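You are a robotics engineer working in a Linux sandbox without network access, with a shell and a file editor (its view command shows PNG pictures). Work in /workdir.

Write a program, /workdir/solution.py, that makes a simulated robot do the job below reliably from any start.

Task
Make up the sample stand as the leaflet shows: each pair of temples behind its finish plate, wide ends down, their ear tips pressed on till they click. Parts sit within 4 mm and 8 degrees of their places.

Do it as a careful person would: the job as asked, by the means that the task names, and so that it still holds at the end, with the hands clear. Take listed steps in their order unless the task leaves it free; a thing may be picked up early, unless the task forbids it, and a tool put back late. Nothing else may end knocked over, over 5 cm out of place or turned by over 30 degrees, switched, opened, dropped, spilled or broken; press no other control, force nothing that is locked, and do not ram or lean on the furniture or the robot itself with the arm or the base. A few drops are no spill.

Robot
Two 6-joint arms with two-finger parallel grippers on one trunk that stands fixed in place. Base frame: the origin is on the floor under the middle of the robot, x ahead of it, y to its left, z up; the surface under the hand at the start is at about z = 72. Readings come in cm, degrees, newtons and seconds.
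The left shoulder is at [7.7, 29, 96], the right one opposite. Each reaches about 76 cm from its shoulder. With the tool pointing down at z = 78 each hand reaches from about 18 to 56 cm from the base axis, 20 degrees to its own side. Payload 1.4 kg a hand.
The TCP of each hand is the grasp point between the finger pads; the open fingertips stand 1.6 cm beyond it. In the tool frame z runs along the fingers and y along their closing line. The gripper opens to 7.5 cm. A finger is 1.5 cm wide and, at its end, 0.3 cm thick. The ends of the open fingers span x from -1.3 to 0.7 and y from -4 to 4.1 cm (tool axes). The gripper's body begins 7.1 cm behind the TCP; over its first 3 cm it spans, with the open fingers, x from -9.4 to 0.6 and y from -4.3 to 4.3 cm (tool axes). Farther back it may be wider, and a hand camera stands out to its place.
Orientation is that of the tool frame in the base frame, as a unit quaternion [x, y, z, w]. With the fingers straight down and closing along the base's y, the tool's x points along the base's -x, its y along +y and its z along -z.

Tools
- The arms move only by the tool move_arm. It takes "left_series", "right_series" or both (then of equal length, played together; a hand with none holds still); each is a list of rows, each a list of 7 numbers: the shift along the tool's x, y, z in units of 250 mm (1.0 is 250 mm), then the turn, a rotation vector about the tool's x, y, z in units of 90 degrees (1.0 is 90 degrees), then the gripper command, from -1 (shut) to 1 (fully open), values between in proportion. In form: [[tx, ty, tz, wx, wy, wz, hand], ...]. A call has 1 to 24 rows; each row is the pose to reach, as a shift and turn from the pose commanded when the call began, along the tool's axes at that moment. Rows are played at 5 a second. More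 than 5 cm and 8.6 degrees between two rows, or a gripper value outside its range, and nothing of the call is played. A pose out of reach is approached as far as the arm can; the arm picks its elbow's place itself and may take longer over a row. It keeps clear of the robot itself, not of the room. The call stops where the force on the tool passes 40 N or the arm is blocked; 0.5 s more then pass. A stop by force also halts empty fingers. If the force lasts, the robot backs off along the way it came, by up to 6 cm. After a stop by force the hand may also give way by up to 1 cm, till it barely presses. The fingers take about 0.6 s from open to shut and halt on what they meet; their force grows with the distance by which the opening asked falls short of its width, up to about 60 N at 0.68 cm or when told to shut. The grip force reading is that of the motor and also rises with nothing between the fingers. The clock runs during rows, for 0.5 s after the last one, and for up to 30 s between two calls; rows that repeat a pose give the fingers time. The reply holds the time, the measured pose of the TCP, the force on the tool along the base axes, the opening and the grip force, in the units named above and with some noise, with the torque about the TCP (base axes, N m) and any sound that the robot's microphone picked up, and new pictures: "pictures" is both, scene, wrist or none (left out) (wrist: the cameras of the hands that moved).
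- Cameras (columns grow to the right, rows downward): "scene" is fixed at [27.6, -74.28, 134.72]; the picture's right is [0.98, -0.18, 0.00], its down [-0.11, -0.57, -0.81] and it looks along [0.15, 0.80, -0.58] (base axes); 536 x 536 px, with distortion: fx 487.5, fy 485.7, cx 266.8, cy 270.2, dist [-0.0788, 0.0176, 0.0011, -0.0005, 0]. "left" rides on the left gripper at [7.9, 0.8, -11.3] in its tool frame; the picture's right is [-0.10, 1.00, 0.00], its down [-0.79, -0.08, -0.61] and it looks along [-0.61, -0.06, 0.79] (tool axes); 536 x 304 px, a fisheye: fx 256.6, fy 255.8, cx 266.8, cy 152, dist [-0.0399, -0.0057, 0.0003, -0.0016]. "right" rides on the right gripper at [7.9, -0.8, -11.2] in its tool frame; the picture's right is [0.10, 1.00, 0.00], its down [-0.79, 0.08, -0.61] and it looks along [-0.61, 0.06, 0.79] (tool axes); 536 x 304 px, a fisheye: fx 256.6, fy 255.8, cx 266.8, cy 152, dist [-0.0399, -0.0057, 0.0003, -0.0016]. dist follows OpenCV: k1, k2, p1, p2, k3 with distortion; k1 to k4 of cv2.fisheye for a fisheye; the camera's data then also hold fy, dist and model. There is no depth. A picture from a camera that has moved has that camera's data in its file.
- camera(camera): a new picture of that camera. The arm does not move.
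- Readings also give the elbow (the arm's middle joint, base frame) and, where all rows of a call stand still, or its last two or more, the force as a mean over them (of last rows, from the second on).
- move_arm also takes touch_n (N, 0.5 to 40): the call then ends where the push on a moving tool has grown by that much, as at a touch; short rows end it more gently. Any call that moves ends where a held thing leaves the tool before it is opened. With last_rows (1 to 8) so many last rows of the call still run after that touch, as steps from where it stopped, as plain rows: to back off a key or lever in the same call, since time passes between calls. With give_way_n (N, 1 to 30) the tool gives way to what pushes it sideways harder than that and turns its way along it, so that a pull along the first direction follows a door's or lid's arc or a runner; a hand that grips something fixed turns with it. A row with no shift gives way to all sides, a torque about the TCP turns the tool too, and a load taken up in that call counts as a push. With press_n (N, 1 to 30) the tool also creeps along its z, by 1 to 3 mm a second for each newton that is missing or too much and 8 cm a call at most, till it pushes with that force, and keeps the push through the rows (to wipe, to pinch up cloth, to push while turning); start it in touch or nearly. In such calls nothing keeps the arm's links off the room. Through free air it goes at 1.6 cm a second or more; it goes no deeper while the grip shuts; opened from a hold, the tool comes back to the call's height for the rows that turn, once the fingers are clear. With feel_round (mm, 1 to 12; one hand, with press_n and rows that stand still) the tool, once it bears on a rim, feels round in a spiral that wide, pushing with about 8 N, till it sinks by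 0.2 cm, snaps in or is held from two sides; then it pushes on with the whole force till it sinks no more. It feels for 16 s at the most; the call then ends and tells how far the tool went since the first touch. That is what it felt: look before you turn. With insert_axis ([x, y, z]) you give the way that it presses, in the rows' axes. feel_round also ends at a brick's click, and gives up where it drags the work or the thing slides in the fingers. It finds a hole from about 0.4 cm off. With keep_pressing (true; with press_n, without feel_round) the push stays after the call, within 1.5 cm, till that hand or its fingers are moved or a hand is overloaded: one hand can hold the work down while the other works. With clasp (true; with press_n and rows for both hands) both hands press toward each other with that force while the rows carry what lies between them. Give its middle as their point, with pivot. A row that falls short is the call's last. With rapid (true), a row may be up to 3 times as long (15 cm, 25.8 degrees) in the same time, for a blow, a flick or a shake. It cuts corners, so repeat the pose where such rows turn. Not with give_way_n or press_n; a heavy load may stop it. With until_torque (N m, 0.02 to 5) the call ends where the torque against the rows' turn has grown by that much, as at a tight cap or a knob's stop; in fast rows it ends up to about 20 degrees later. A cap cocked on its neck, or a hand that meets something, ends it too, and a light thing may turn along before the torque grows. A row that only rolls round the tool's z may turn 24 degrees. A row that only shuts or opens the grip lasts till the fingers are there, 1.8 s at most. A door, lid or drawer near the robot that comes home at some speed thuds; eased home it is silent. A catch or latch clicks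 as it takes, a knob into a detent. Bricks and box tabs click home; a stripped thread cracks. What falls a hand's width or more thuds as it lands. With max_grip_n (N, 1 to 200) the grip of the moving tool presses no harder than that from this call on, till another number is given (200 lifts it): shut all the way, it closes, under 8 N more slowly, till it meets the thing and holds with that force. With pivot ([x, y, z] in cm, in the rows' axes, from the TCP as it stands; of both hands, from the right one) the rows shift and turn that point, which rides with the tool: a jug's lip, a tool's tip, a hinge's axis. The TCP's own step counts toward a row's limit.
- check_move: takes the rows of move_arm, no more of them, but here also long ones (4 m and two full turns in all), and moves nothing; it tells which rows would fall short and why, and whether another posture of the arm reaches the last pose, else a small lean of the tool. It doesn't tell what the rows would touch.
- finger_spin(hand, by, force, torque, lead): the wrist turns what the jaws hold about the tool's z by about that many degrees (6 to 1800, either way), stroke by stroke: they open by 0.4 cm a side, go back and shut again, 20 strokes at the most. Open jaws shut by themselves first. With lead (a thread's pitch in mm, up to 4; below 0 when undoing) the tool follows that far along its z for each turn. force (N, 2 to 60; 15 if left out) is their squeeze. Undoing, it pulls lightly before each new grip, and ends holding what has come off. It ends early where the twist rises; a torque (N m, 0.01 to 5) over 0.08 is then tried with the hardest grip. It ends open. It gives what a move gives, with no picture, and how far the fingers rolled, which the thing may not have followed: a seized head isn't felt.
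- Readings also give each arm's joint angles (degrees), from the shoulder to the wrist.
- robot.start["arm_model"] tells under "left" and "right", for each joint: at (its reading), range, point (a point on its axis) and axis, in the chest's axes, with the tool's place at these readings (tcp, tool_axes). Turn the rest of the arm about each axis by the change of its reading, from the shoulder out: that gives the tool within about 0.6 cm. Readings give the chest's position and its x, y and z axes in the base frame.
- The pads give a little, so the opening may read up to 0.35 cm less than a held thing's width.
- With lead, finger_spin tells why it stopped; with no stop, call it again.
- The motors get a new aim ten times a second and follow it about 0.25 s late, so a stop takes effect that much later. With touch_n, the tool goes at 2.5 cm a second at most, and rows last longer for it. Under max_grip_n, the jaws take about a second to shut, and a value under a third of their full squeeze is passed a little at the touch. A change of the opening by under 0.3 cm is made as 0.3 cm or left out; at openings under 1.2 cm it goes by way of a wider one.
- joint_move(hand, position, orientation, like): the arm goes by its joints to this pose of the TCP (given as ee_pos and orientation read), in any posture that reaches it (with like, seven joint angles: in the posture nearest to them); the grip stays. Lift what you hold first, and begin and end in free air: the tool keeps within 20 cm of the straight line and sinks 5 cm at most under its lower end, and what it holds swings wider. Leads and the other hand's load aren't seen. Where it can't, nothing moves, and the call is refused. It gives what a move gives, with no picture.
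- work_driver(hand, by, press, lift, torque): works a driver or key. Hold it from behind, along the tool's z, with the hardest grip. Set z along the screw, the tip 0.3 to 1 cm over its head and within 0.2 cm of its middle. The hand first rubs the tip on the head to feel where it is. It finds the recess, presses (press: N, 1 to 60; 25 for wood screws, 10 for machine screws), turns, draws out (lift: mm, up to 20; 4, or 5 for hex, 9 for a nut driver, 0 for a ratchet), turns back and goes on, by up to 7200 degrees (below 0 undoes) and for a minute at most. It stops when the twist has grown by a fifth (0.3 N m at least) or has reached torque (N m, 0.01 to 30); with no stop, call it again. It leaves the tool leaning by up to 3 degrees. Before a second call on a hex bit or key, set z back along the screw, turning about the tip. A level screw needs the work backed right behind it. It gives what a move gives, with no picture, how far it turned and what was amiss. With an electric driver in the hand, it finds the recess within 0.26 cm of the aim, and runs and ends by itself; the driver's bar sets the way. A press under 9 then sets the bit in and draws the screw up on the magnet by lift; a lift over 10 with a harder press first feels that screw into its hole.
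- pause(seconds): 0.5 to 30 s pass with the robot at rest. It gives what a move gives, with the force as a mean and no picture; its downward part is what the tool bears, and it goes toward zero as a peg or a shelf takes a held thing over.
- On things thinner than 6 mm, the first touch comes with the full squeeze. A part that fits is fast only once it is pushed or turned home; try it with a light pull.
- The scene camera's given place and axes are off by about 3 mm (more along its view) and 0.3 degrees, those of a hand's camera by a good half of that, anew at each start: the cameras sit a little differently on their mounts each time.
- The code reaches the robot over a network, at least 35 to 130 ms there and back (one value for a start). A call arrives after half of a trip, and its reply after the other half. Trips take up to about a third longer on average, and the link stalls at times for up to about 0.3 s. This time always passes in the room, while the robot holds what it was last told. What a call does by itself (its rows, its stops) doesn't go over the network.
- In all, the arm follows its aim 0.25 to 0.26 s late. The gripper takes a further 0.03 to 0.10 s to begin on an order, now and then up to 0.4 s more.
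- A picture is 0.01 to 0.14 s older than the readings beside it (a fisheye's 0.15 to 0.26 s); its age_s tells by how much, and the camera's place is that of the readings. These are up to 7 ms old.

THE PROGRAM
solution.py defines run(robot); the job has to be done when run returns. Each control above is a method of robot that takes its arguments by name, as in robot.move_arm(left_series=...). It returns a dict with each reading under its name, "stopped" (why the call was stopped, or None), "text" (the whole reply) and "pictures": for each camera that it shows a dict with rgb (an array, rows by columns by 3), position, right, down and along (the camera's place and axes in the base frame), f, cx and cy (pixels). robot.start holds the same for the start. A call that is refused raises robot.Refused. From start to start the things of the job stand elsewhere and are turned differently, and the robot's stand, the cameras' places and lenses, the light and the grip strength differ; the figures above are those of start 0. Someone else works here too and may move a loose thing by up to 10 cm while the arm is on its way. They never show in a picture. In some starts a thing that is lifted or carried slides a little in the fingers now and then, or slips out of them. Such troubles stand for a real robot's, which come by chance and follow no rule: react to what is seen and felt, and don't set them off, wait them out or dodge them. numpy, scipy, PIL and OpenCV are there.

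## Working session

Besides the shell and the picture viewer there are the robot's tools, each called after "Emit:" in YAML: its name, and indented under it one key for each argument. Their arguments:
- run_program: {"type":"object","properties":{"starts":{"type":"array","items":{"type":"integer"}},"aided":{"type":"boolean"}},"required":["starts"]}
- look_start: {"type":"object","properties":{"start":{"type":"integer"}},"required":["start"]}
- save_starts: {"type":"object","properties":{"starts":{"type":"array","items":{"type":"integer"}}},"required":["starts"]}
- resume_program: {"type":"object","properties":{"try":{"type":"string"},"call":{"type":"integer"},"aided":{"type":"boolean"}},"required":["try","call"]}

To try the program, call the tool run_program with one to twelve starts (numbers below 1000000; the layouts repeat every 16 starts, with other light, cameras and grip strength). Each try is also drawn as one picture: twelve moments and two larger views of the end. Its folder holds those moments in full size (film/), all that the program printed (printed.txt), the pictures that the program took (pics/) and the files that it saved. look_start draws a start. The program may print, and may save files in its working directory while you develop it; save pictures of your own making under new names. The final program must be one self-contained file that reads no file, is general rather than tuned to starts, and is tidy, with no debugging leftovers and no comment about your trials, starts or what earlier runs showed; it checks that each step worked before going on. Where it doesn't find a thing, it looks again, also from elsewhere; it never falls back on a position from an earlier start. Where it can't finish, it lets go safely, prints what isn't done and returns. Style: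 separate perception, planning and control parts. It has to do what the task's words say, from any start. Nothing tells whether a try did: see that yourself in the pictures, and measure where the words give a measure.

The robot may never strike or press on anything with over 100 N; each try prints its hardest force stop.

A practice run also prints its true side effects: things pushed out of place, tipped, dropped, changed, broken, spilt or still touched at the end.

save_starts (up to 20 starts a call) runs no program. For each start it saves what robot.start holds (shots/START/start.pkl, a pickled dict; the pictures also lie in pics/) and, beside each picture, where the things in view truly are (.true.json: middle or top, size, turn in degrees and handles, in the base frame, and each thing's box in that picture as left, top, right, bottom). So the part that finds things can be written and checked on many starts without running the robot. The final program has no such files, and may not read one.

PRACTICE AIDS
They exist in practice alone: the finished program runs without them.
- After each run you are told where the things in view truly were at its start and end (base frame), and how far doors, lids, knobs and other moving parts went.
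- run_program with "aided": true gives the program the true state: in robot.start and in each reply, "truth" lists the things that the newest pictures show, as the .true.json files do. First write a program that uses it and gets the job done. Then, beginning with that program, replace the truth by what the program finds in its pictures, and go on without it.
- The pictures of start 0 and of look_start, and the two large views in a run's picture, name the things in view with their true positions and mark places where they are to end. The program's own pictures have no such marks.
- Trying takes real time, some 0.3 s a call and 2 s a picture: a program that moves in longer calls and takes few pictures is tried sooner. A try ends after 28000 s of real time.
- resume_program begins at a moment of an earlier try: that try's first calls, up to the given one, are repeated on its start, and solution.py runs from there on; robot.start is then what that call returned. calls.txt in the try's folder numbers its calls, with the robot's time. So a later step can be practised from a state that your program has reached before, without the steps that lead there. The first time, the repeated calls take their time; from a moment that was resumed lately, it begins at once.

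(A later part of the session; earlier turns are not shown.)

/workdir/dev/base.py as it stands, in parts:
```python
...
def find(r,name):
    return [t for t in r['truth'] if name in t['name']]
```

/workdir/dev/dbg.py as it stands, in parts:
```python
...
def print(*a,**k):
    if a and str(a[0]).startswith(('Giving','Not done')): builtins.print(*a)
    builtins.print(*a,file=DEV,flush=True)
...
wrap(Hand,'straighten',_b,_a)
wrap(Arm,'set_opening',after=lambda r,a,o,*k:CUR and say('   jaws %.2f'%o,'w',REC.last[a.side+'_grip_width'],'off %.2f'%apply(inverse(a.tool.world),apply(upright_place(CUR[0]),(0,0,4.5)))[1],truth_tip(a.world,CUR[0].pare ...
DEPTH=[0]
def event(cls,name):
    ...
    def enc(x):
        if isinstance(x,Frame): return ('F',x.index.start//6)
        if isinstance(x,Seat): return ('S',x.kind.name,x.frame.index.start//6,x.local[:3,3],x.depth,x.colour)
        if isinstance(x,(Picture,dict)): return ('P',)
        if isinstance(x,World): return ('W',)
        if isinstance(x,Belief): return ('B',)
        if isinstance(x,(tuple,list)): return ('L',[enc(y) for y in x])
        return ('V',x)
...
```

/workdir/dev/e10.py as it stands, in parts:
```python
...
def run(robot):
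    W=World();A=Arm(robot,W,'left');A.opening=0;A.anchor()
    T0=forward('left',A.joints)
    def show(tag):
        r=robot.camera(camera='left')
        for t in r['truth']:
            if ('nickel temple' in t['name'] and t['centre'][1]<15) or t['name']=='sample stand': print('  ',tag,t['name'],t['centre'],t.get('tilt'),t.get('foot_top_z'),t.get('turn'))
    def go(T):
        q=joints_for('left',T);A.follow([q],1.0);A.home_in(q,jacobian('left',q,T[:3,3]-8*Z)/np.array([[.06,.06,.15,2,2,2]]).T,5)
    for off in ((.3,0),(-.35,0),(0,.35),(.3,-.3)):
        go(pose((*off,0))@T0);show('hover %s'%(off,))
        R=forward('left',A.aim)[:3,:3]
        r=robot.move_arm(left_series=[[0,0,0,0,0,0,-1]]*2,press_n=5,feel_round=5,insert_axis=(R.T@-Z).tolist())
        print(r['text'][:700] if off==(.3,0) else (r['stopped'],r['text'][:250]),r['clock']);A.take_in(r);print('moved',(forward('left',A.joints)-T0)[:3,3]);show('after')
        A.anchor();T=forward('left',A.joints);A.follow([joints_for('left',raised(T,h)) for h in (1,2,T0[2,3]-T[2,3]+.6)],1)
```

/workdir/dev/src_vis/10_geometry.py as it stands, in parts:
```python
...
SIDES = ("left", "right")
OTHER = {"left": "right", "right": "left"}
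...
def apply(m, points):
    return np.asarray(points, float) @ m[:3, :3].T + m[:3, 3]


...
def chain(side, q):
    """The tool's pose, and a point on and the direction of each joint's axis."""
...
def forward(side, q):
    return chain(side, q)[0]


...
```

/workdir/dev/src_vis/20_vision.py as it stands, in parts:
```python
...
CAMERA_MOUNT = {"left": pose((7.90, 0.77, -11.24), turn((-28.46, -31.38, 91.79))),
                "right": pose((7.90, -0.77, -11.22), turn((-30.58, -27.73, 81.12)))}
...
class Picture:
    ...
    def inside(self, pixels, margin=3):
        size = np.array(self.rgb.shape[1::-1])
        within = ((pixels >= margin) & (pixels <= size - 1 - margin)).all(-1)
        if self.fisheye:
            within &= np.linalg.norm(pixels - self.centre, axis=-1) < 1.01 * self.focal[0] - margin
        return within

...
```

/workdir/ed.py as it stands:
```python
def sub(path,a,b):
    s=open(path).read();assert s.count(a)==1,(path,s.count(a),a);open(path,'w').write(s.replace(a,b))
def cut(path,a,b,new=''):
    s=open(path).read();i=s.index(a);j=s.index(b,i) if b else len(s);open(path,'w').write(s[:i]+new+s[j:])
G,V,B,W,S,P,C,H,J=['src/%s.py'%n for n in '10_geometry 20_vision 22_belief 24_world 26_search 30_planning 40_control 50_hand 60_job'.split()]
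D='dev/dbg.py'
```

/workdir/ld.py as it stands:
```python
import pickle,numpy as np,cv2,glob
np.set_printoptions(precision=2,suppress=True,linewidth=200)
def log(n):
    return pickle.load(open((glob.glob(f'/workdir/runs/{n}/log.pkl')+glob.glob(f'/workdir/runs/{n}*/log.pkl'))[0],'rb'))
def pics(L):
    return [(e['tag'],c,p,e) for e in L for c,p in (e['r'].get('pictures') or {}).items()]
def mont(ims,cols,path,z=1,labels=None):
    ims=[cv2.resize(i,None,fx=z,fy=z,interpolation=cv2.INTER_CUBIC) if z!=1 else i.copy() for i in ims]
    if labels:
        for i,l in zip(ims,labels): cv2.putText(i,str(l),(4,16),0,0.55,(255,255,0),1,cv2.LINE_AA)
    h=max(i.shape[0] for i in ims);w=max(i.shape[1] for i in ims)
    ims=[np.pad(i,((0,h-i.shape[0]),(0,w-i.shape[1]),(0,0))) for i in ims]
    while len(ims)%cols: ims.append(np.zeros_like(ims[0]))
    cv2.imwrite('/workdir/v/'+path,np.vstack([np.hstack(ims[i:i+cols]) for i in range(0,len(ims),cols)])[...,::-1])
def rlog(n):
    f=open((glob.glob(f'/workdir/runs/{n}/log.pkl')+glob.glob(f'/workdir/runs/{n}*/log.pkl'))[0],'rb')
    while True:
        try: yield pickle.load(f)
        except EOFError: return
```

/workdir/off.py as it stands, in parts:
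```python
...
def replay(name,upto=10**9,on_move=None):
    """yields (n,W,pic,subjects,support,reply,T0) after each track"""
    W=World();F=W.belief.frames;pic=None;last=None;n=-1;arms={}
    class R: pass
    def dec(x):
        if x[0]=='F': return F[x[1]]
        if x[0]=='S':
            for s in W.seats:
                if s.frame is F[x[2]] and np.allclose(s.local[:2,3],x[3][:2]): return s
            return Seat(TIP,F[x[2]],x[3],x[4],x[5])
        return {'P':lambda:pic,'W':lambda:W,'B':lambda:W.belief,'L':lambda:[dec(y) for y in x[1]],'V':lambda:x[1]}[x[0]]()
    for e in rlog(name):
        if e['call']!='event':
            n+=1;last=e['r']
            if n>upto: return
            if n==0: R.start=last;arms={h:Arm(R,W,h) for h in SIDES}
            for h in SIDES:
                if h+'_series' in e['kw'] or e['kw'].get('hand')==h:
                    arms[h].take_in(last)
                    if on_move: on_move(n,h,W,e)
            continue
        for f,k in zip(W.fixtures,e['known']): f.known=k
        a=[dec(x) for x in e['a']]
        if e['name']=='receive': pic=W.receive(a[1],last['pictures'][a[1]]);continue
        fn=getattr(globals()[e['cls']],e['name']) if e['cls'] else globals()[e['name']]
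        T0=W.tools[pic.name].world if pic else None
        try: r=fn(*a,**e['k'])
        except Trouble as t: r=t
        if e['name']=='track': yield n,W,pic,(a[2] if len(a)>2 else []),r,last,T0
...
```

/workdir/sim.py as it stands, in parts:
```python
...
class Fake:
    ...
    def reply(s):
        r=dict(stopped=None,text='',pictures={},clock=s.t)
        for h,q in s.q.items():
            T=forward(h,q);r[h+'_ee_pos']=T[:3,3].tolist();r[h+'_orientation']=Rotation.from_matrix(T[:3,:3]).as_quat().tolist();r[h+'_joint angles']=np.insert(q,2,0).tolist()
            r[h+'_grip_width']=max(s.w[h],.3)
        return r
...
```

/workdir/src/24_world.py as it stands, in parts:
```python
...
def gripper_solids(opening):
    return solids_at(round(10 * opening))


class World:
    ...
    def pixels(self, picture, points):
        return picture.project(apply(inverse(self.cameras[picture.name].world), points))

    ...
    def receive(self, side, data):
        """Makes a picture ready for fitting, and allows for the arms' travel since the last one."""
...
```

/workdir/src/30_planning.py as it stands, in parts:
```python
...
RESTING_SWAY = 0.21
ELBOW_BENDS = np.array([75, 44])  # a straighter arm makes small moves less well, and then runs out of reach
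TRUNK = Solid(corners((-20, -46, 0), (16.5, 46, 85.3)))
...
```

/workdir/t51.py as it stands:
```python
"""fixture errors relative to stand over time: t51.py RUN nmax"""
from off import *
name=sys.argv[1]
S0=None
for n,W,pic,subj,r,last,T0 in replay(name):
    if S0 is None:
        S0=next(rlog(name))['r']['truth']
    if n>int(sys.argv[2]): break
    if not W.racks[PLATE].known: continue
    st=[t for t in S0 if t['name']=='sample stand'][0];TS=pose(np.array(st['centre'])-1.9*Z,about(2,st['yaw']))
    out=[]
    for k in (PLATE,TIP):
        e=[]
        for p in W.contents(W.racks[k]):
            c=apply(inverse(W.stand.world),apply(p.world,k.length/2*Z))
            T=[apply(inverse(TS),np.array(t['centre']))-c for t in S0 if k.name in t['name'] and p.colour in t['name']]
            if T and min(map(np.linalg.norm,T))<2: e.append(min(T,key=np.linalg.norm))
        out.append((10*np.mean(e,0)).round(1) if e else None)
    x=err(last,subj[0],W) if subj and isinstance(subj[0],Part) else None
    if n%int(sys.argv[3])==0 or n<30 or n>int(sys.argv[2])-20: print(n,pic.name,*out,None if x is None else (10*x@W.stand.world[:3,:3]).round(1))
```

```bash
cd /workdir; python - <<'E'
from ed import *
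sub('off.py',"""        a=[dec(x) for x in e['a']]
        if e['name']=='receive': pic=W.receive(a[1],last['pictures'][a[1]]);continue
""","""        if e['name']=='track' and used and len(e['a'][1])==1: pic=pics[OTHER[pic.name]]
        for x in e['a']:
            if x[0]=='P' and len(x)>1: pic=pics[x[1]]
        a=[dec(x) for x in e['a']]
        if e['name']=='receive': pic=pics[a[1]]=W.receive(a[1],last['pictures'][a[1]]);used=False;continue
        used=used or e['name']=='track'
""")
sub('off.py',"pic=None;last=None;","pic=None;pics={};used=False;last=None;")
sub('dev/dbg.py',"if isinstance(x,(Picture,dict)): return ('P',)","if isinstance(x,Picture): return ('P',x.name)\n        if isinstance(x,dict): return ('P',)")
E
python t51.py 032_start80 205 1 | awk '$1>130' | cut -c1-90
```

```text
131 right [-2.5 -1.2  0.1] [-3.1 -0.7  0. ] [-1.5  0.5 -1.7]
131 left [-2.5 -1.2  0.1] [-3.2 -0.7  0. ] [-0.6  0.3 -1. ]
134 right [-2.5 -1.2  0.1] [-3.2 -0.7  0. ] [ 0.1 -0.4 -0.3]
134 left [-2.5 -1.3  0.1] [-3.2 -0.8  0. ] [-0.1 -0.3 -0.6]
137 left [-2.6 -1.2  0.1] [-3.3 -0.7  0. ] [-0.  -0.1  0. ]
140 left [-2.8 -1.3  0.1] [-3.6 -0.8  0. ] [ 0.3 -0.9  0. ]
141 left [-2.9 -1.4  0.1] [-3.7 -0.8  0. ] [ 0.3 -0.8  0. ]
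143 left [-2.9 -1.4  0.1] [-3.7 -0.8  0. ] [ 0.1 -0.5  0.1]
146 left [-2.9 -1.4  0.1] [-3.7 -0.8  0. ] [-0.  -0.7 -0.4]
150 right [-2.6 -1.3  0.1] [-3.4 -0.8  0. ] [-0.5 -0.1 -0.5]
150 left [-2.6 -1.6  0.1] [-3.5 -1.   0. ] [-0.8  0.1 -0.4]
153 right [-2.5 -1.6  0.1] [-3.3 -1.   0. ] [ 0.   0.3 -0.6]
153 left [-2.4 -1.8  0.1] [-3.3 -1.2  0. ] [-0.8  0.7 -0.4]
161 right [-2.3 -1.7  0.1] [-3.3 -1.2  0. ] [-0.9  0.1 -1.1]
161 left [-2.4 -1.8  0.1] [-3.3 -1.2  0. ] [-0.7  0.1 -0.7]
164 right [-2.3 -1.8  0.1] [-3.3 -1.2  0. ] [-0.5  0.3 -0.2]
164 left [-2.4 -1.8  0.1] [-3.4 -1.2  0. ] [-0.2  0.3 -0.3]
167 right [-2.4 -1.8  0.1] [-3.3 -1.2  0. ] [-0.  -0.3 -0.6]
167 left [-2.3 -1.7  0.1] [-3.3 -1.1  0. ] [-0.1 -0.1 -0.2]
170 left [-2.3 -1.9  0.1] [-3.4 -1.3  0. ] [-0.2  1.5  0. ]
173 left [-2.4 -1.8  0.1] [-3.4 -1.3  0. ] [-0.2  1.   0. ]
175 left [-2.4 -1.8  0.1] [-3.3 -1.3  0. ] [-0.1  1.   0. ]
177 left [-2.4 -1.8  0.1] [-3.4 -1.3  0. ] [ 0.4 -0.3  0.1]
182 left [-2.4 -1.9  0.1] [-3.5 -1.4  0. ] [ 0.6 -0.4  0.2]
185 left [-2.4 -1.9  0.1] [-3.5 -1.4  0. ] [0.2 1.2 0.8]
193 right [ 1.2 -2.   0.1] [ 0.2 -0.9  0. ] [ 0.1 -1.1 -0.5]
193 left [ 1.3 -2.2  0.1] [ 0.5 -1.1  0. ] [ 2.9 -3.5  0.6]
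196 right [ 1.7 -2.2  0.1] [ 0.8 -1.1  0. ] [ 3.2 -3.2  0.1]
196 left [ 1.6 -2.   0.1] [ 0.9 -0.9  0. ] [ 3.  -3.   0.5]
200 right [ 1.7 -2.1  0.1] [ 0.9 -0.9  0. ] [ 3.  -3.2 -0.4]
200 left [ 1.7 -2.   0.1] [ 1.1 -0.9  0. ] [ 3.2 -3.2  0.4]
205 right [ 1.7 -2.   0.1] [ 1.1 -0.8  0. ] [ 3.3 -2.7  1.4]
205 left [ 1.6 -1.7  0.1] [ 1.2 -0.5  0. ] [ 3.8 -3.1  0.8]
```

```bash
cd /workdir; cat > t52.py <<'E'
"""zoomed crops round the empty slot nearest to the held part"""
from off import *
ims=[];lab=[]
for name in sys.argv[1:]:
    seen=0;lastn=-99
    for n,W,pic,subj,r,last,T0 in replay(name,330):
        if not subj or not isinstance(subj[0],Part) or subj[0].seat is not None: continue
        p=subj[0];s=min((s for s in W.seats if s.frame is W.stand),key=lambda s:np.linalg.norm((s.world-p.world)[:2,3]))
        if np.linalg.norm((s.world-p.world)[:2,3])>1 or (n-lastn<45 and n!=lastn): continue
        lastn=n
        c=apply(s.world,s.depth*Z);px=W.pixels(pic,c[None])[0]
        if not pic.inside(px[None],12)[0]: continue
        M=np.array([[6,0,130-6*px[0]],[0,6,100-6*px[1]]]);im=cv2.warpAffine(pic.rgb,M,(260,200),flags=cv2.INTER_CUBIC)
        for d in ((-.5,0,0),(.5,0,0)):
            q=W.pixels(pic,apply(s.world,s.depth*Z+d)[None])[0]*6+M[:,2];cv2.circle(im,tuple(q.astype(int)),1,(0,255,0),-1)
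        ims.append(np.ascontiguousarray(im[::-1,::-1]));lab.append('%s %d%s'%(name[-2:],n,pic.name[0]))
mont(ims[:24],6,'a.png',1,lab)
E
time python t52.py 032_start80 032_start87 032_start92
```

```text
real	1m33.527s
user	1m31.115s
sys	0m1.528s
```

View /workdir/v/a.png

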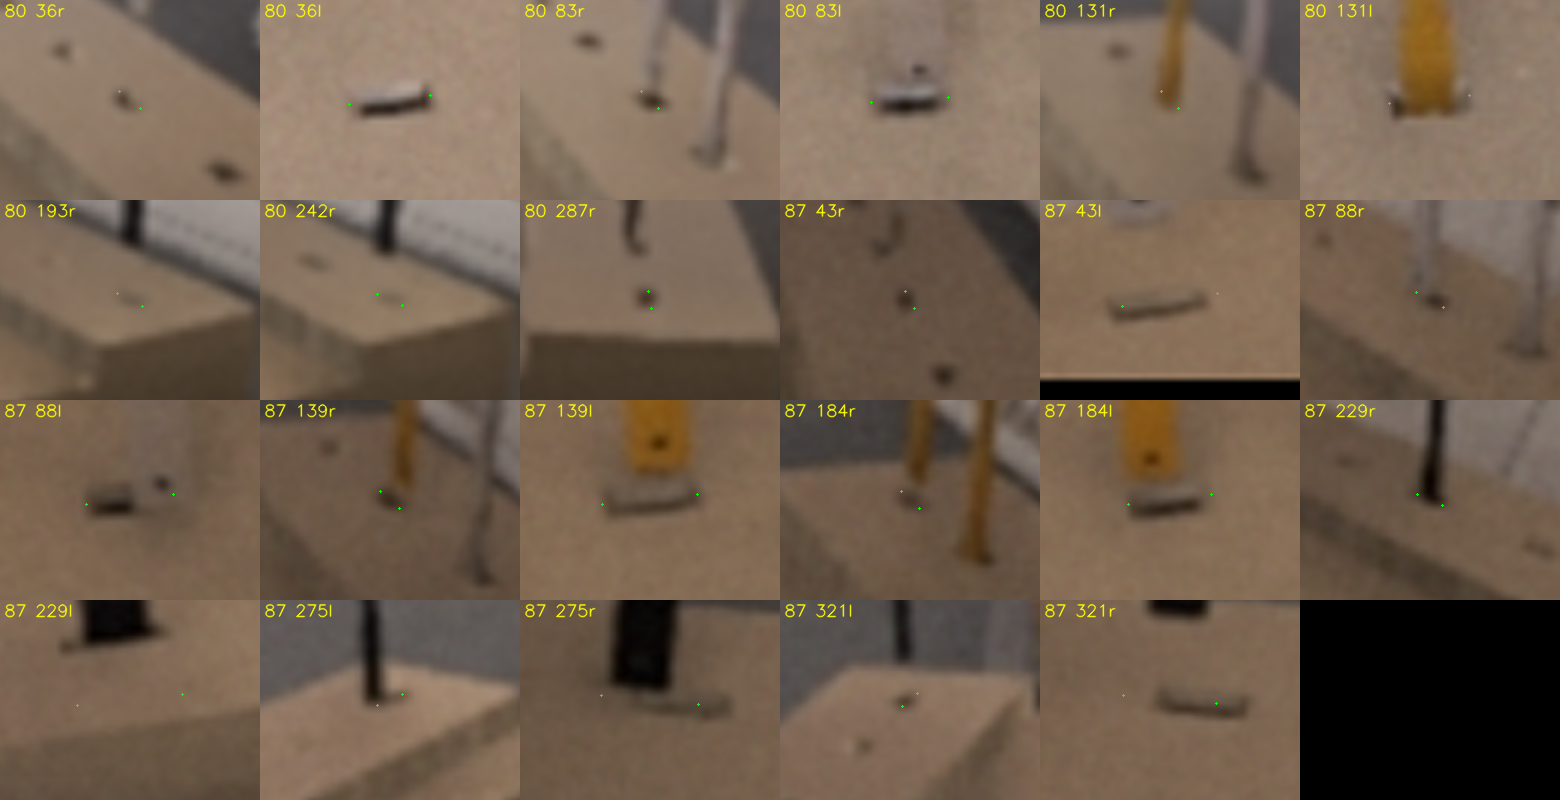

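```bash
cd /workdir; cat > t53.py <<'E'
from ld import *
import sys
for name in sys.argv[1:]:
    n=-1;k=0
    for e in rlog(name):
        if e['call']=='event': continue
        n+=1;r=e['r']
        if r.get('stopped') or 'out of reach' in r.get('text',''):
            side='left' if 'left_series' in e['kw'] else 'right'
            t=r['text'];i=max(t.find('out of reach')-120,0)
            k+=1
            if k<=3: print(name[-2:],n,side,len(e['kw'].get(side+'_series',[])),np.array(r[side+'_joint angles']),np.array(r[side+'_ee_pos']),'w',r[side+'_grip_width'],'|',r['stopped'] or t[i:i+260].replace('\n',' '))
E
python t53.py 032_start81 032_start86 032_start90 032_start91 032_start85 032_start88; grep -n "JOINT_RANGE =" -A3 src/10_geometry.py
```

```text
81 1081 left 19 [ 21.1  25.6   0.   86.   48.2  63.6 -52.1] [45.58 10.16 92.99] w 7.48 | ip_force: 0.1 left_joint angles: [21.1, 25.6, 0.0, 86.0, 48.2, 63.6, -52.1] left_elbow: [18.51, 25.22, 119.8] left hand out of reach, approached as far as the arm can: row 15 (row 15: the arm would meet the other arm; short by 1.0 cm and 0.0 degrees) right_ee_
81 1084 right 9 [ 45.2  33.2   0.  107.1   4.7 126.5  39.5] [44.42 -2.21 82.76] w 4.76 | force: 0.0 right_joint angles: [45.2, 33.2, 0.0, 107.1, 4.7, 126.5, 39.5] right_elbow: [17.6, -18.3, 118.11] right hand out of reach, approached as far as the arm can: row 5 (row 5: the arm would meet the other arm; short by 0.6 cm and 0.0 degrees) right joint
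81 1087 right 9 [ 45.2  28.8   0.  104.7  10.1 126.5  39.4] [44.69 -1.83 86.56] w 4.76 | rce: 0.1 right_joint angles: [45.2, 28.8, 0.0, 104.7, 10.1, 126.5, 39.4] right_elbow: [16.38, -19.49, 119.1] right hand out of reach, approached as far as the arm can: row 4 (row 4: the arm would meet the other arm; short by 0.5 cm and 0.0 degrees) right joint
86 431 right 14 [ 22.   42.9   0.   51.7  59.9  60.2 -42.4] [52.07 -5.26 96.94] w 0.89 | orce: 51.8 right_joint angles: [22.0, 42.9, 0.0, 51.7, 59.9, 60.2, -42.4] right_elbow: [24.49, -22.5, 115.3] right hand out of reach, approached as far as the arm can: row 8 (row 8: the arm would meet the other arm; short by 1.5 cm and 0.0 degrees) right joint
86 432 left 9 [ 37.5  40.4   0.   74.6  60.1  66.2 -69.1] [39.37  0.67 86.85] w 1.82 | p_force: 0.0 left_joint angles: [37.5, 40.4, 0.0, 74.6, 60.1, 66.2, -69.1] left_elbow: [21.19, 18.38, 116.08] left hand out of reach, approached as far as the arm can: row 2 (row 2: the arm would meet the other arm; short by 1.9 cm and 1.0 degrees) right_ee_po
86 433 left 9 [ 37.5  40.4   0.   74.6  60.1  66.2 -69.1] [39.37  0.67 86.85] w 1.82 | p_force: 0.2 left_joint angles: [37.5, 40.4, 0.0, 74.6, 60.1, 66.2, -69.1] left_elbow: [21.19, 18.38, 116.08] left hand out of reach, approached as far as the arm can: row 1 (row 1: the arm would meet the other arm; short by 0.7 cm and 0.0 degrees) right_ee_po
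90 342 left 7 [ 37.3  53.4   0.   64.5  54.6 135.   77.5] [50.76  6.88 83.41] w 0.32 | _force: 53.1 left_joint angles: [37.3, 53.4, 0.0, 64.5, 54.6, 135.0, 77.5] left_elbow: [24.47, 15.89, 111.71] left hand out of reach, approached as far as the arm can: row 4 (row 4: the arm would meet the other arm; short by 0.3 cm and 0.0 degrees) right_ee_po
90 343 left 9 [ 37.3  53.5   0.   64.5  54.6 135.   77.5] [50.76  6.87 83.4 ] w 0.32 | _force: 53.0 left_joint angles: [37.3, 53.5, 0.0, 64.5, 54.6, 135.0, 77.5] left_elbow: [24.47, 15.89, 111.71] left hand out of reach, approached as far as the arm can: row 1 (row 1: the arm would meet the other arm; short by 0.7 cm and 0.0 degrees) right_ee_po
90 344 left 9 [ 37.3  53.5   0.   64.5  54.6 135.   77.5] [50.76  6.87 83.39] w 0.32 | _force: 53.3 left_joint angles: [37.3, 53.5, 0.0, 64.5, 54.6, 135.0, 77.5] left_elbow: [24.47, 15.89, 111.71] left hand out of reach, approached as far as the arm can: row 1 (row 1: the arm would meet the other arm; short by 0.6 cm and 0.0 degrees) right_ee_po
91 738 left 18 [ 20.1 -26.4   0.  142.3  39.   87.3  -3.4] [25.64 22.22 90.73] w 7.49 | ip_force: 0.0 left_joint angles: [20.1, -26.4, 0.0, 142.3, 39.0, 87.3, -3.4] left_elbow: [-3.19, 33.4, 119.6] left hand out of reach, approached as far as the arm can: row 13 (row 13: the arm would meet the robot's body; short by 2.4 cm and 6.0 degrees) right_
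85 1235 right 3 [ 10.8  59.7   0.   53.4  23.   43.5 -75.4] [67.25 -9.05 88.61] w 1.12 | stopped in row 3 (right hand): the held thing left the tool; the commanded pose is now the measured one
88 1189 right 3 [ 10.6  60.1   0.   48.8  36.7  53.7 -76.1] [ 66.08 -12.28  87.09] w 1.12 | stopped in row 3 (right hand): the held thing left the tool; the commanded pose is now the measured one
88 1218 right 3 [ 13.1  61.2   0.   50.   29.7  47.8 -71.6] [65.79 -7.81 87.04] w 1.12 | stopped in row 3 (right hand): the held thing left the tool; the commanded pose is now the measured one
88 1247 right 3 [ 14.7  64.1   0.   48.2  24.2  42.3 -67.9] [65.87 -4.48 86.98] w 1.1 | stopped in row 3 (right hand): the held thing left the tool; the commanded pose is now the measured one
24:JOINT_RANGE = np.array([[-148, 173], [-88, 118], [24, 175], [-88, 88], [2, 178], [-118, 118]], float)
25-UPPER_ARM = 26.4
26-FOREARM = np.array([24.5, 0, 6.0])
27-WRIST_LINK = 7.4
```

```bash
cd /workdir; cat src/30_planning.py
```

```text
# ======================================================================================
# Planning
# ======================================================================================

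ARM_MARGIN = 2.5
ABOVE_ALL = 87.5
GRASP_DEPTHS = {TEMPLE: (2.6, 4.2, 5.2), TIP: (2.2,), PLATE: (1.15,)}
FINGER_END = np.array([-0.55, 0, 1.6])
STOPOVER_COST = 4
RESTING_SWAY = 0.21
ELBOW_BENDS = np.array([75, 44])  # a straighter arm makes small moves less well, and then runs out of reach
TRUNK = Solid(corners((-20, -46, 0), (16.5, 46, 85.3)))
PARK = {side: np.array([-45, 18, 83, 78, 90, 0.0]) for side in SIDES}


def link_spheres(world, side, joints):
    """The links from the elbow to the wrist, as centres and radii."""
    tool = world.tools[side]
    points = apply(tool.parent.world, chain(side, joints + tool.offsets)[1])
    centres = np.vstack([np.linspace(points[2], points[3], 7), points[4]])
    return np.column_stack([centres, np.full(len(centres), 4.2)])


class Room:
    """The obstacles for one arm; with alone, the other arm is taken to be out of the way."""

    def __init__(self, world, side, without=(), alone=False):
        self.world, self.side = world, side
        self.floor = TABLE if all(fixture.found for fixture in (world.stand, *world.racks.values())) else ABOVE_ALL
        things = [(frame.shape, frame.world) for frame in world.things
                  if frame not in without and frame.parent is not world.tools[side]]
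        self.points = np.vstack([np.column_stack([apply(place, shape.spheres[:, :3]), shape.spheres[:, 3]])
                                 for shape, place in things] + [np.zeros((0, 4))])
        self.solids = [(solid, inverse(place)) for shape, place in things for solid in shape.solids]
        if not alone:
            other = world.tools[OTHER[side]]
            hand = apply(other.world, np.vstack([solid.filling for solid in gripper_solids(other.opening)]))
            spheres = np.vstack([link_spheres(world, other.side, other.joints), np.pad(hand, ((0, 0), (0, 1)))])
            self.points = np.vstack([self.points, spheres + (0, 0, 0, ARM_MARGIN)])
            self.solids += [(solid, inverse(other.world)) for solid in gripper_solids(other.opening)]

    def hand_clearance(self, place, opening, limit=2.5):
        """The gap between the gripper and anything else, up to a limit."""
        local = apply(inverse(place), self.points[:, :3])
        gap = limit
        for solid in gripper_solids(opening):
            reach = gap + self.points[:, 3:]
            near = ((local > solid.points.min(0) - reach) & (local < solid.points.max(0) + reach)).all(1)
            body = apply(place, solid.filling)
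            gap = min(gap, body[:, 2].min() - self.floor, TRUNK.distance(body).min(),
                      np.min(solid.distance(local[near]) - self.points[near, 3], initial=limit))
        return gap

    def load_clearance(self, shape, place):
        points = apply(place, shape.spheres[:, :3])
        gaps = [solid.distance(apply(back, points)) for solid, back in self.solids] + [points[:, 2] - self.floor]
        return (np.min(gaps, 0) - shape.spheres[:, 3]).min()

    def clearance(self, joints, opening, load=None):
        place = self.world.tool_at(self.side, joints)
        links = link_spheres(self.world, self.side, joints)
        gaps = cdist(links[:, :3], self.points[:, :3]) - links[:, 3:] - self.points[:, 3]
        gap = min(self.hand_clearance(place, opening), np.min(gaps, initial=np.inf), (links[:, 2] - links[:, 3]).min() - self.floor)
        if load:
            gap = min(gap, self.load_clearance(load.shape, place @ load.local))
        return gap


class Grasp:
    """How a hand holds a part: the tool's pose in the part's frame, and the opening on the way to it.

    The depth is how far the fingers' ends lie below the part's top.
    """

    def __init__(self, kind, side, yaw, pitch, depth, roll=0):
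        self.side, self.yaw, self.pitch, self.depth = side, yaw, pitch, depth
        by_edges = yaw % 180 == 90
        rotation = about(2, yaw) @ about(0, roll) @ about(1, -pitch) @ POINTING_DOWN
        self.tool = pose(-rotation @ PAD, rotation)
        finger_end = apply(self.tool, [(0.6, 0, 1.6), FINGER_END, (-1.5, 0, 0.7)])[:, 2].min()
        self.tool = raised(self.tool, kind.length - depth - finger_end)
        self.span = kind.width if by_edges else kind.thickness
        if kind is TEMPLE and by_edges:
            self.span = 2 * np.interp(kind.length - depth, *kind.shape.sections.T[:2])
        self.opening = self.span + (0.8 if kind is PLATE and by_edges else 1.3)
        sight = apply(inverse(self.tool), -0.5 * Z) - CAMERA_MOUNT[side][:3, 3]
        out_of_view = max(9 - np.degrees(np.arctan2(-sight[0], sight[2])), 0)
        self.cost = (((pitch - 15) / 40) ** 2 + 0.15 * (GRASP_DEPTHS[kind][-1] - depth) + 0.4 * out_of_view
                     + 0.8 * (kind is not PLATE and not by_edges))

    def __str__(self):
        return f"{self.side} hand, yaw {self.yaw}, pitch {self.pitch}, depth {self.depth}"


@functools.cache
def grasps_of(kind):
    return [Grasp(kind, *choice) for choice in itertools.product(SIDES, (0, 90, 180, 270), range(-40, 76, 4), GRASP_DEPTHS[kind])]


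def stance_cost(room, place, grasp, strictness=1):
    """How awkward it is to come down to this pose of the tool and work there; inf if it can't be done."""
    rise = max(grasp.depth + 1.2, 4)
    joints = [room.world.joints_to(room.side, raised(place, height)) for height in (0, rise)]
    spare = min(joint_room(q) for q in joints)
    if spare < 3.5 * strictness:
        return np.inf
    gap = 2.5
    for height, opening in itertools.product(np.linspace(0, rise, 4), (grasp.opening, grasp.span)):
        gap = room.hand_clearance(raised(place, height), opening, gap)
        if gap <= 0.15 * strictness:
            return np.inf
    straightness = np.maximum(ELBOW_BENDS - min(q[2] for q in joints), 0) / (28, 8)
    return 6 / spare + 0.6 / gap + straightness @ straightness


class Transfers:
    """What it costs to take one part from seat to seat, with each grasp of its kind."""

    def __init__(self, world, part):
        self.world, self.part, self.grasps = world, part, grasps_of(part.kind)
        self.rooms = {side: Room(world, side, [part], alone=True) for side in SIDES}
        self.stance = functools.cache(self.stance)

    def stance(self, seat, turned, grasp):
        place = self.part.world if seat is self.part.seat else seat.world
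        return stance_cost(self.rooms[grasp.side], place @ self.part.kind.facings[turned] @ grasp.tool, grasp)

    def between(self, origin, seat):
        """Grasps that work at both seats, each with its cost."""
        options = [(grasp.cost + self.stance(origin, 0, grasp)
                    + min(self.stance(seat, turned, grasp) for turned in range(len(self.part.kind.facings))), grasp)
                   for grasp in self.grasps if self.stance(origin, 0, grasp) < np.inf]
        return [option for option in options if option[0] < np.inf]

    def stopovers(self, seat):
        """Free seats in which the part could be gripped anew, each with the cost of going on to the seat."""
        return [(other, STOPOVER_COST + min(cost for cost, _ in options)) for other in self.world.free_seats(seat.kind)
                if other is not seat for options in [self.between(other, seat)] if options]


def picks_for(world, seat):
    """Ways to fetch a part for a seat, best first: cost, part and grasp."""
    tables = [Transfers(world, part) for part in world.parts
              if part.kind is seat.kind and part.seat and part.colour == seat.colour != part.seat.colour]
    picks = [(cost, table.part, grasp) for table in tables for cost, grasp in table.between(table.part.seat, seat)]
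    if min((pick[0] for pick in picks), default=np.inf) > STOPOVER_COST + 4:
        picks += [(cost + onward, table.part, grasp) for table in tables for other, onward in table.stopovers(seat)
                  for cost, grasp in table.between(table.part.seat, other)]
    return sorted(picks, key=lambda pick: pick[0])


def resting_place(tip):
    """Where to bring an ear tip that leans too far: just past upright, so that its temple rests on the slot's other rim."""
    return upright_place(tip) @ pose(-np.sign(sway(tip)) * RESTING_SWAY * Y)


def cages_for(world, tip):
    """Ways to close the fingers before and behind an ear tip without gripping or twisting it, each with its cost."""
    rooms = {side: Room(world, side, tip.stack, alone=True) for side in SIDES}
    head, options = TIP.shape.points[TIP.shape.points[:, 2] > 4], []
    for side, yaw, skew, roll, pitch in itertools.product(SIDES, (0, 180), (0, -6, 6), range(-27, 28, 9), range(-36, 65, 6)):
        cage = Grasp(TIP, side, yaw + skew, pitch, 1.6, roll)
        across = apply(inverse(cage.tool), head)[:, 1]
        cage.tool = cage.tool @ pose((across.min() + across.max()) / 2 * Y)
        cage.span, cage.opening = np.ptp(across) + 0.12, np.ptp(across) + 2.4
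        cost = cage.cost + (skew / 8) ** 2 + (roll / 12) ** 2
        options.append((cost + stance_cost(rooms[side], resting_place(tip) @ cage.tool, cage), cage))
    return [option for option in options if option[0] < np.inf]


def destination(world, part, grasp, seat):
    """Where and facing which way to put a held part: in its seat, else where it can be gripped anew; or None.

    With no seat given, any free one will do, best in the rack.
    """
    room = Room(world, grasp.side, alone=True)

    def best(options):
        ways = [(onward + stance_cost(room, other.world @ facing @ inverse(part.local), grasp, 0.5), other, facing)
                for other, onward in options for facing in part.kind.facings]
        return min((way for way in ways if way[0] < np.inf), key=lambda way: way[0], default=None)

    if seat:
        way = best([(seat, 0)]) or best(Transfers(world, part).stopovers(seat))
    else:
        way = best([(other, STOPOVER_COST * (other.fixture is world.stand)) for other in world.free_seats(part.kind)])
    return way and way[1:]


def spot_on_table(room, part):
    """Joint angles at which a held part stands on a free spot of the table, or None."""
    for x, y, yaw in itertools.product(range(36, 66, 4), range(-36, 37, 4), range(0, 360, 30)):
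        joints = room.world.joints_to(room.side, pose((x, y, TABLE + 0.5), about(2, yaw)) @ inverse(part.local))
        if joint_room(joints) > 5 and room.clearance(joints, 3) > 1 and room.clearance(joints, 3, part) > 0:
            return joints
    return None


def plates_reachable(world):
    """Whether each plate could be brought to its slot once all the temples and ear tips stand behind it."""
    before = world.belief.snapshot()
    for finish in FINISHES:
        seats, temples, tips = ([thing for thing in things if thing.kind is kind and thing.colour == colour]
                                for things, kind, colour in ((world.seats, TEMPLE, finish), (world.parts, TEMPLE, finish),
                                                             (world.parts, TIP, TIP_FOR[finish])))
        for seat, temple, tip in zip(seats, temples, tips):
            world.stand_in(temple, seat)
            world.stand_in(tip, tip_seat(temple))
    reachable = all(picks_for(world, seat) for seat in world.free_seats(PLATE) if seat.colour)
    world.belief.restore(before)
    return reachable


def stand_grip(world, path):
    """The hand, and its pose on the upper tier, that can best slide the empty stand through poses; or None."""
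    options = []
    for side, yaw, pitch, x in itertools.product(SIDES, (0, 180), (0, 12, 24), (0, -4, 4)):
        rotation = about(2, yaw) @ about(1, -pitch) @ POINTING_DOWN
        grip = pose((x, ROW, LOWER_TIER + 0.2) - rotation @ FINGER_END, rotation)
        places = [place @ grip for place in path] + [raised(place @ grip, 4) for place in (path[0], path[-1])]
        spare = min(joint_room(world.joints_to(side, place)) for place in places)
        room = Room(world, side, [world.stand], alone=True)
        if spare > 5 and all(room.hand_clearance(place, 7.5) > 1 for place in places):
            options.append((min(spare, 20) - pitch / 6 - abs(x), side, grip))
    return max(options, key=lambda option: option[0])[1:] if options else None


def stand_turn(world):
    """How to turn the stand on the spot till its front is within reach: the hand, its grip and the poses; or None."""
    stand = world.stand
    room = Room(world, "left", [stand], alone=True)
    room.floor = 0
    start, facing = stand.local, np.degrees(np.arctan2(-stand.local[0, 3], stand.local[1, 3]))
    wanted = (facing - heading(start) + 180) % 360 - 180
    for angle in sorted(range(-210, 211, 15), key=lambda angle: abs(angle - wanted))[:12]:
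        path = [start @ pose(rotation=about(2, step)) for step in np.linspace(0, angle, 2 + abs(angle) // 6)]
        way = min(room.load_clearance(stand.shape, place) for place in path[1:]) > 0.8 and stand_grip(world, path)
        stand.local = path[-1]
        helps = way and plates_reachable(world)
        stand.local = start
        if helps:
            return *way, path
    return None


def line_to(world, side, start, end, spacing=1.0):
    """Joint angles along a straight move of the tool, or None if it leaves the arm's reach."""
    shift, spin = end[:3, 3] - start[:3, 3], turn_of(end @ inverse(start))
    count = int(np.ceil(max(np.linalg.norm(shift) / spacing, np.linalg.norm(spin) / 5, 1)))
    path = [world.joints_to(side, pose(start[:3, 3] + share * shift, turn(share * spin) @ start[:3, :3]))
            for share in np.arange(1, count + 1) / count]
    return path if min(joint_room(q) for q in path) > 0.5 else None


def route(room, start, goal, opening, load=None):
    """Legs of joint way points from start to goal that keep clear of everything, or None."""
    world, side = room.world, room.side
    ends = [(world.tool_at(side, q)[:3, 3], room.clearance(q, opening, load)) for q in (start, goal)]

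    def wanted(joints):
        point = world.tool_at(side, joints)[:3, 3]
        return min(2.2, *(gap - 0.15 + 0.22 * max(np.linalg.norm(point - end) - 1.5, 0) for end, gap in ends))

    def free(a, b):
        shares = np.linspace(0, 1, 2 + int(np.abs(b - a).max() / 1.5))[1:]
        steps = [a + share * (b - a) for share in shares]
        return all(room.clearance(q, opening, load) >= wanted(q) for q in steps[::6] + steps)

    def rises(joints, gap):
        """Ways up from an end, which draw back toward the shoulder where the arm has to."""
        ways = [[joints]]
        for _ in range(14):
            for retreat, lean in itertools.product((0, 0.5, 1.2), (0, 3)):
                place = raised(world.tool_at(side, ways[-1][-1]), 1.5)
                inward = unit((shoulder(side) - place[:3, 3]) * (1, 1, 0))
                step = world.joints_to(side, pose(place[:3, 3] + retreat * inward, turn(lean * np.cross(Z, inward)) @ place[:3, :3]))
                if joint_room(step) > min(4, joint_room(joints)) and room.clearance(step, opening, load) > min(gap - 0.3, 1.5):
                    ways.append(ways[-1] + [step])
                    break
        return ways[::-2]

    if free(start, goal):
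        return [[goal]]
    pairs = sorted(itertools.product(rises(start, ends[0][1]), rises(goal, ends[1][1])), key=lambda pair: len(pair[0] + pair[1]))
    for up, down in pairs:
        if free(up[-1], down[-1]):
            return [leg for leg in (up[1:], down[-1:], down[-2::-1]) if leg]
    random = np.random.default_rng(0)
    for _ in range(150):
        up, down = pairs[random.integers(len(pairs))]
        middle = (up[-1] + down[-1]) / 2 + random.normal((0, -12, 0, 0, 0, 0), 14)
        if joint_room(middle) > 2 and free(up[-1], middle) and free(middle, down[-1]):
            return [leg for leg in (up[1:], [middle], down[-1:], down[-2::-1]) if leg]
    return None


def viewpoint(room, target, distance, swing=0):
    """Joint angles from which the hand's camera has the target in the clear part of its picture, or None."""
    offset = target - shoulder(room.side)
    for pitch in range(0, 75, 3):
        rotation = about(2, np.degrees(np.arctan2(offset[1], offset[0])) + swing) @ about(1, -pitch) @ POINTING_DOWN
        eye = target - distance * rotation @ about(1, -24) @ Z
        joints = room.world.joints_to(room.side, pose(eye - rotation @ CAMERA_MOUNT[room.side][:3, 3], rotation))
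        if joint_room(joints) > 5 and room.clearance(joints, 7.5) > 2.4:
            return joints
    return None


def vantage(room, points, subjects, rival, row, shunned):
    """Joint angles from which the hand's camera sees points clear of all but the subjects, or None.

    The view should cross the one from the rival eye, so that the two together tell depth, meet the
    row's direction at a slant, so that thin parts show well, and keep away from the shunned eyes.
    """
    world, target = room.world, points.mean(0)
    options = []
    for azimuth, elevation, distance in itertools.product(range(-180, 180, 6), (18, 28, 38, 50), (21, 26, 32, 39)):
        rotation = about(2, azimuth) @ about(1, elevation - 62) @ POINTING_DOWN
        sight = rotation @ about(1, -28) @ Z
        eye = target - distance * sight
        joints = world.joints_to(room.side, pose(eye - rotation @ CAMERA_MOUNT[room.side][:3, 3], rotation))
        if joint_room(joints) > 5 and joints[2] > 38:
            level = unit(sight * (1, 1, 0))
            crossing = abs(np.cross(level, unit((target - rival) * (1, 1, 0)))[2])
            travel = np.abs(joints - world.tools[room.side].joints).max()
            cost = distance / 25 / np.clip(crossing, 0.01, 0.75) + 5 * (abs(level @ row) - 0.72) ** 2 + elevation / 150 + travel / 250
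            cost += sum(np.exp(-(np.linalg.norm(unit(target - other) - sight) / 0.2) ** 2) for other in shunned)
            options.append((cost, eye, joints))
    screens = [(inverse(place), solids, owner) for owner, place, solids, _ in world.screens(room.side)
               if owner not in subjects and owner is not world.tools[room.side]]

    def hidden(eye):
        beyond = points + 8 * unit(points - eye)
        return sum(np.any([solid.hides(apply(back, eye), apply(back, beyond if slim else points), 0.25 * slim)
                           for solid in solids], 0)
                   for back, solids, owner in screens for slim in [isinstance(owner.shape, Rod)]).astype(bool).mean()

    best, least = None, np.inf
    for cost, eye, joints in sorted(options, key=lambda option: option[0]):
        if cost >= least:
            break
        if room.clearance(joints, 7.5) > 2.4:
            cost += 4 * hidden(eye)
            if cost < least:
                best, least = joints, cost
    return best
```

```bash
cd /workdir; sed -n '20,154p' src/10_geometry.py; cat > t54.py <<'E'
from off import *
for name in sys.argv[1:]:
    n=-1;k=0;last=-9
    for e in rlog(name):
        if e['call']=='event': continue
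        n+=1;r=e['r']
        if 'would meet' in r.get('text','') and n>last+1:
            last=n;k+=1
            if k>2: break
            P={};H={}
            for s in SIDES:
                q=np.delete(r[s+'_joint angles'],2);T,pts,_=chain(s,q);P[s]=np.vstack([pts,forward(s,q)[:3,3]]);H[s]=forward(s,q)
            def seg(s,i,j): return np.linspace(P[s][i],P[s][j],20)
            parts={s:dict(upper=seg(s,1,2),fore=seg(s,2,3),wrist=seg(s,3,4),neck=seg(s,4,5),cam=(H[s]@CAMERA_MOUNT[s])[None,:3,3],hand=apply(H[s],np.vstack([x.filling for x in gripper_solids(r[s+'_grip_width'])]))) for s in SIDES}
            d=sorted((cdist(a,b).min().round(1),i,j) for i,a in parts['left'].items() for j,b in parts['right'].items())
            print(name[-2:],n,'body' if 'body' in r['text'] else '',[(float(a),b,c) for a,b,c in d[:5]])
            if 'body' in r['text']: print(P['left'])
E
python t54.py 032_start81 032_start86 032_start90 032_start91
```

```text
X, Y, Z = np.eye(3)
SIDES = ("left", "right")
OTHER = {"left": "right", "right": "left"}
MIRROR = {"left": -1, "right": 1}
JOINT_RANGE = np.array([[-148, 173], [-88, 118], [24, 175], [-88, 88], [2, 178], [-118, 118]], float)
UPPER_ARM = 26.4
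FOREARM = np.array([24.5, 0, 6.0])
WRIST_LINK = 7.4
WRIST_TO_TCP = np.array([-4.4, 0, -16.63])
POINTING_DOWN = np.diag([-1.0, 1, -1])


def unit(v):
    return v / (np.linalg.norm(v, axis=-1, keepdims=True) + 1e-12)


def about(axis, degrees):
    """Rotation matrix about coordinate axis 0, 1 or 2."""
    c, s = np.cos(np.radians(degrees)), np.sin(np.radians(degrees))
    i, j = (axis + 1) % 3, (axis + 2) % 3
    m = np.eye(3)
    m[i, i], m[i, j], m[j, i], m[j, j] = c, -s, s, c
    return m


def turn(vector):
    return cv2.Rodrigues(np.radians(np.asarray(vector, float)))[0]


def turn_of(matrix):
    return Rotation.from_matrix(matrix[:3, :3]).as_rotvec(degrees=True)


def pose(position=(0, 0, 0), rotation=None):
    m = np.eye(4)
    m[:3, 3] = position
    if rotation is not None:
        m[:3, :3] = rotation
    return m


HALF_TURN = pose(rotation=about(2, 180))


def inverse(m):
    return pose(-m[:3, 3] @ m[:3, :3], m[:3, :3].T)


def apply(m, points):
    return np.asarray(points, float) @ m[:3, :3].T + m[:3, 3]


def raised(m, height):
    return pose(height * Z) @ m


def heading(m):
    return np.degrees(np.arctan2(m[1, 0], m[0, 0]))


def corners(low, high):
    return np.array(list(itertools.product(*zip(low, high))), float)


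def shoulder(side):
    return np.array([6, -30.0 * MIRROR[side], 96])


def chain(side, q):
    """The tool's pose, and a point on and the direction of each joint's axis."""
    s = MIRROR[side]
    r1 = about(2, s * q[0])
    r2 = r1 @ about(1, q[1])
    r3 = r2 @ about(1, q[2] - 90)
    r4 = r3 @ about(1, q[3] - 90)
    r6 = r4 @ about(0, -s * (q[4] - 90)) @ about(2, -s * q[5])
    base = shoulder(side)
    upper = base + 2 * r1[:, 0]
    elbow = upper + UPPER_ARM * r2[:, 2]
    fore = elbow + r3 @ FOREARM
    wrist = fore - WRIST_LINK * r4[:, 2]
    tool = pose(wrist + r6 @ WRIST_TO_TCP, r6 @ POINTING_DOWN)
    axes = [s * Z, r1[:, 1], r1[:, 1], r1[:, 1], -s * r4[:, 0], -s * r6[:, 2]]
    return tool, np.array([base, upper, elbow, fore, wrist, wrist]), np.array(axes)


def forward(side, q):
    return chain(side, q)[0]


def jacobian(side, q, point):
    """Shift (cm) of a point of the tool, and the tool's turn, for a degree at each joint."""
    _, points, axes = chain(side, q)
    return np.vstack([np.radians(np.cross(axes, point - points)).T, axes.T])


def joints_for(side, tool):
    """Joint angles that give this pose of the tool, or None beyond the arm's length."""
    s = MIRROR[side]
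    r6 = tool[:3, :3] @ POINTING_DOWN
    wrist = tool[:3, 3] - r6 @ WRIST_TO_TCP - shoulder(side)
    swing = np.degrees(np.arctan2(wrist[1], wrist[0]))
    m = about(2, -swing) @ r6
    lean = np.arctan2(m[0, 2], m[2, 2])
    out = np.hypot(wrist[0], wrist[1]) + WRIST_LINK * np.sin(lean) - 2
    up = wrist[2] + WRIST_LINK * np.cos(lean)
    fore = np.linalg.norm(FOREARM)
    cosine = (out ** 2 + up ** 2 - UPPER_ARM ** 2 - fore ** 2) / (2 * UPPER_ARM * fore)
    if abs(cosine) > 1:
        return None
    bend = np.arccos(cosine)
    q2 = np.degrees(np.arctan2(out, up) - np.arctan2(fore * np.sin(bend), UPPER_ARM + fore * cosine))
    q3 = np.degrees(bend + np.arctan2(FOREARM[2], FOREARM[0]))
    q5 = 90 + s * np.degrees(np.arcsin(np.clip(m[1, 2], -1, 1)))
    q6 = -s * np.degrees(np.arctan2(m[1, 0], m[1, 1]))
    return np.array([s * swing, q2, q3, np.degrees(lean) - q2 - q3 + 180, q5, q6])


def joint_room(q):
    """Degrees left to the nearest joint limit."""
    return -np.inf if q is None else min((q - JOINT_RANGE[:, 0]).min(), (JOINT_RANGE[:, 1] - q).min())


def gripper_pieces(opening):
    """The gripper as convex pieces (their corners) in the tool frame."""
    pieces = []
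    for s in (1, -1):
        def ring(back, z, thickness):
            return [(x, s * (opening / 2 + y), z) for x in (back, 0.6) for y in (0, thickness)]
        rings = [ring(-0.55, 1.6, 0.28), ring(-2.9, -0.7, 0.68), ring(-5.3, -3, 1.56),
                 ring(-9.7, -4.6, 2.2) + ring(-9.7, -6, 2.5)]
        pieces += [np.array(a + b) for a, b in zip(rings, rings[1:])]
    return pieces + [corners((-10, -4.3, -8.3), (0.6, 4.3, -6)), corners((-7.4, -3, -20), (-1.4, 3, -8.3)),
                     corners((6.4, -2.4, -13.5), (9.6, 2.4, -9.8)), corners((-2, -1.5, -13), (7, 1.5, -11))]

81 1081  [(6.0, 'hand', 'hand'), (10.4, 'hand', 'neck'), (10.4, 'hand', 'wrist'), (11.8, 'hand', 'fore'), (18.2, 'hand', 'cam')]
81 1084  [(6.1, 'hand', 'hand'), (10.5, 'hand', 'neck'), (10.5, 'hand', 'wrist'), (11.9, 'hand', 'fore'), (18.3, 'hand', 'cam')]
86 431  [(5.8, 'hand', 'hand'), (9.2, 'wrist', 'hand'), (9.9, 'fore', 'hand'), (9.9, 'neck', 'hand'), (13.6, 'hand', 'cam')]
86 433  [(5.8, 'hand', 'hand'), (9.3, 'wrist', 'hand'), (9.9, 'fore', 'hand'), (9.9, 'neck', 'hand'), (13.6, 'hand', 'cam')]
90 342  [(5.1, 'hand', 'hand'), (8.4, 'neck', 'hand'), (8.4, 'wrist', 'hand'), (11.2, 'cam', 'hand'), (13.4, 'fore', 'hand')]
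90 344  [(5.1, 'hand', 'hand'), (8.3, 'neck', 'hand'), (8.3, 'wrist', 'hand'), (11.2, 'cam', 'hand'), (13.4, 'fore', 'hand')]
91 738 body [(8.4, 'hand', 'hand'), (13.7, 'hand', 'neck'), (13.7, 'hand', 'wrist'), (15.0, 'hand', 'fore'), (22.0, 'neck', 'hand')]
[[  6.    30.    96.  ]
 [  7.88  29.31  96.  ]
 [ -3.15  33.35 119.65]
 [ 20.01  24.87 114.34]
 [ 22.96  23.79 107.64]
 [ 22.96  23.79 107.64]
 [ 25.67  22.25  90.72]]
```

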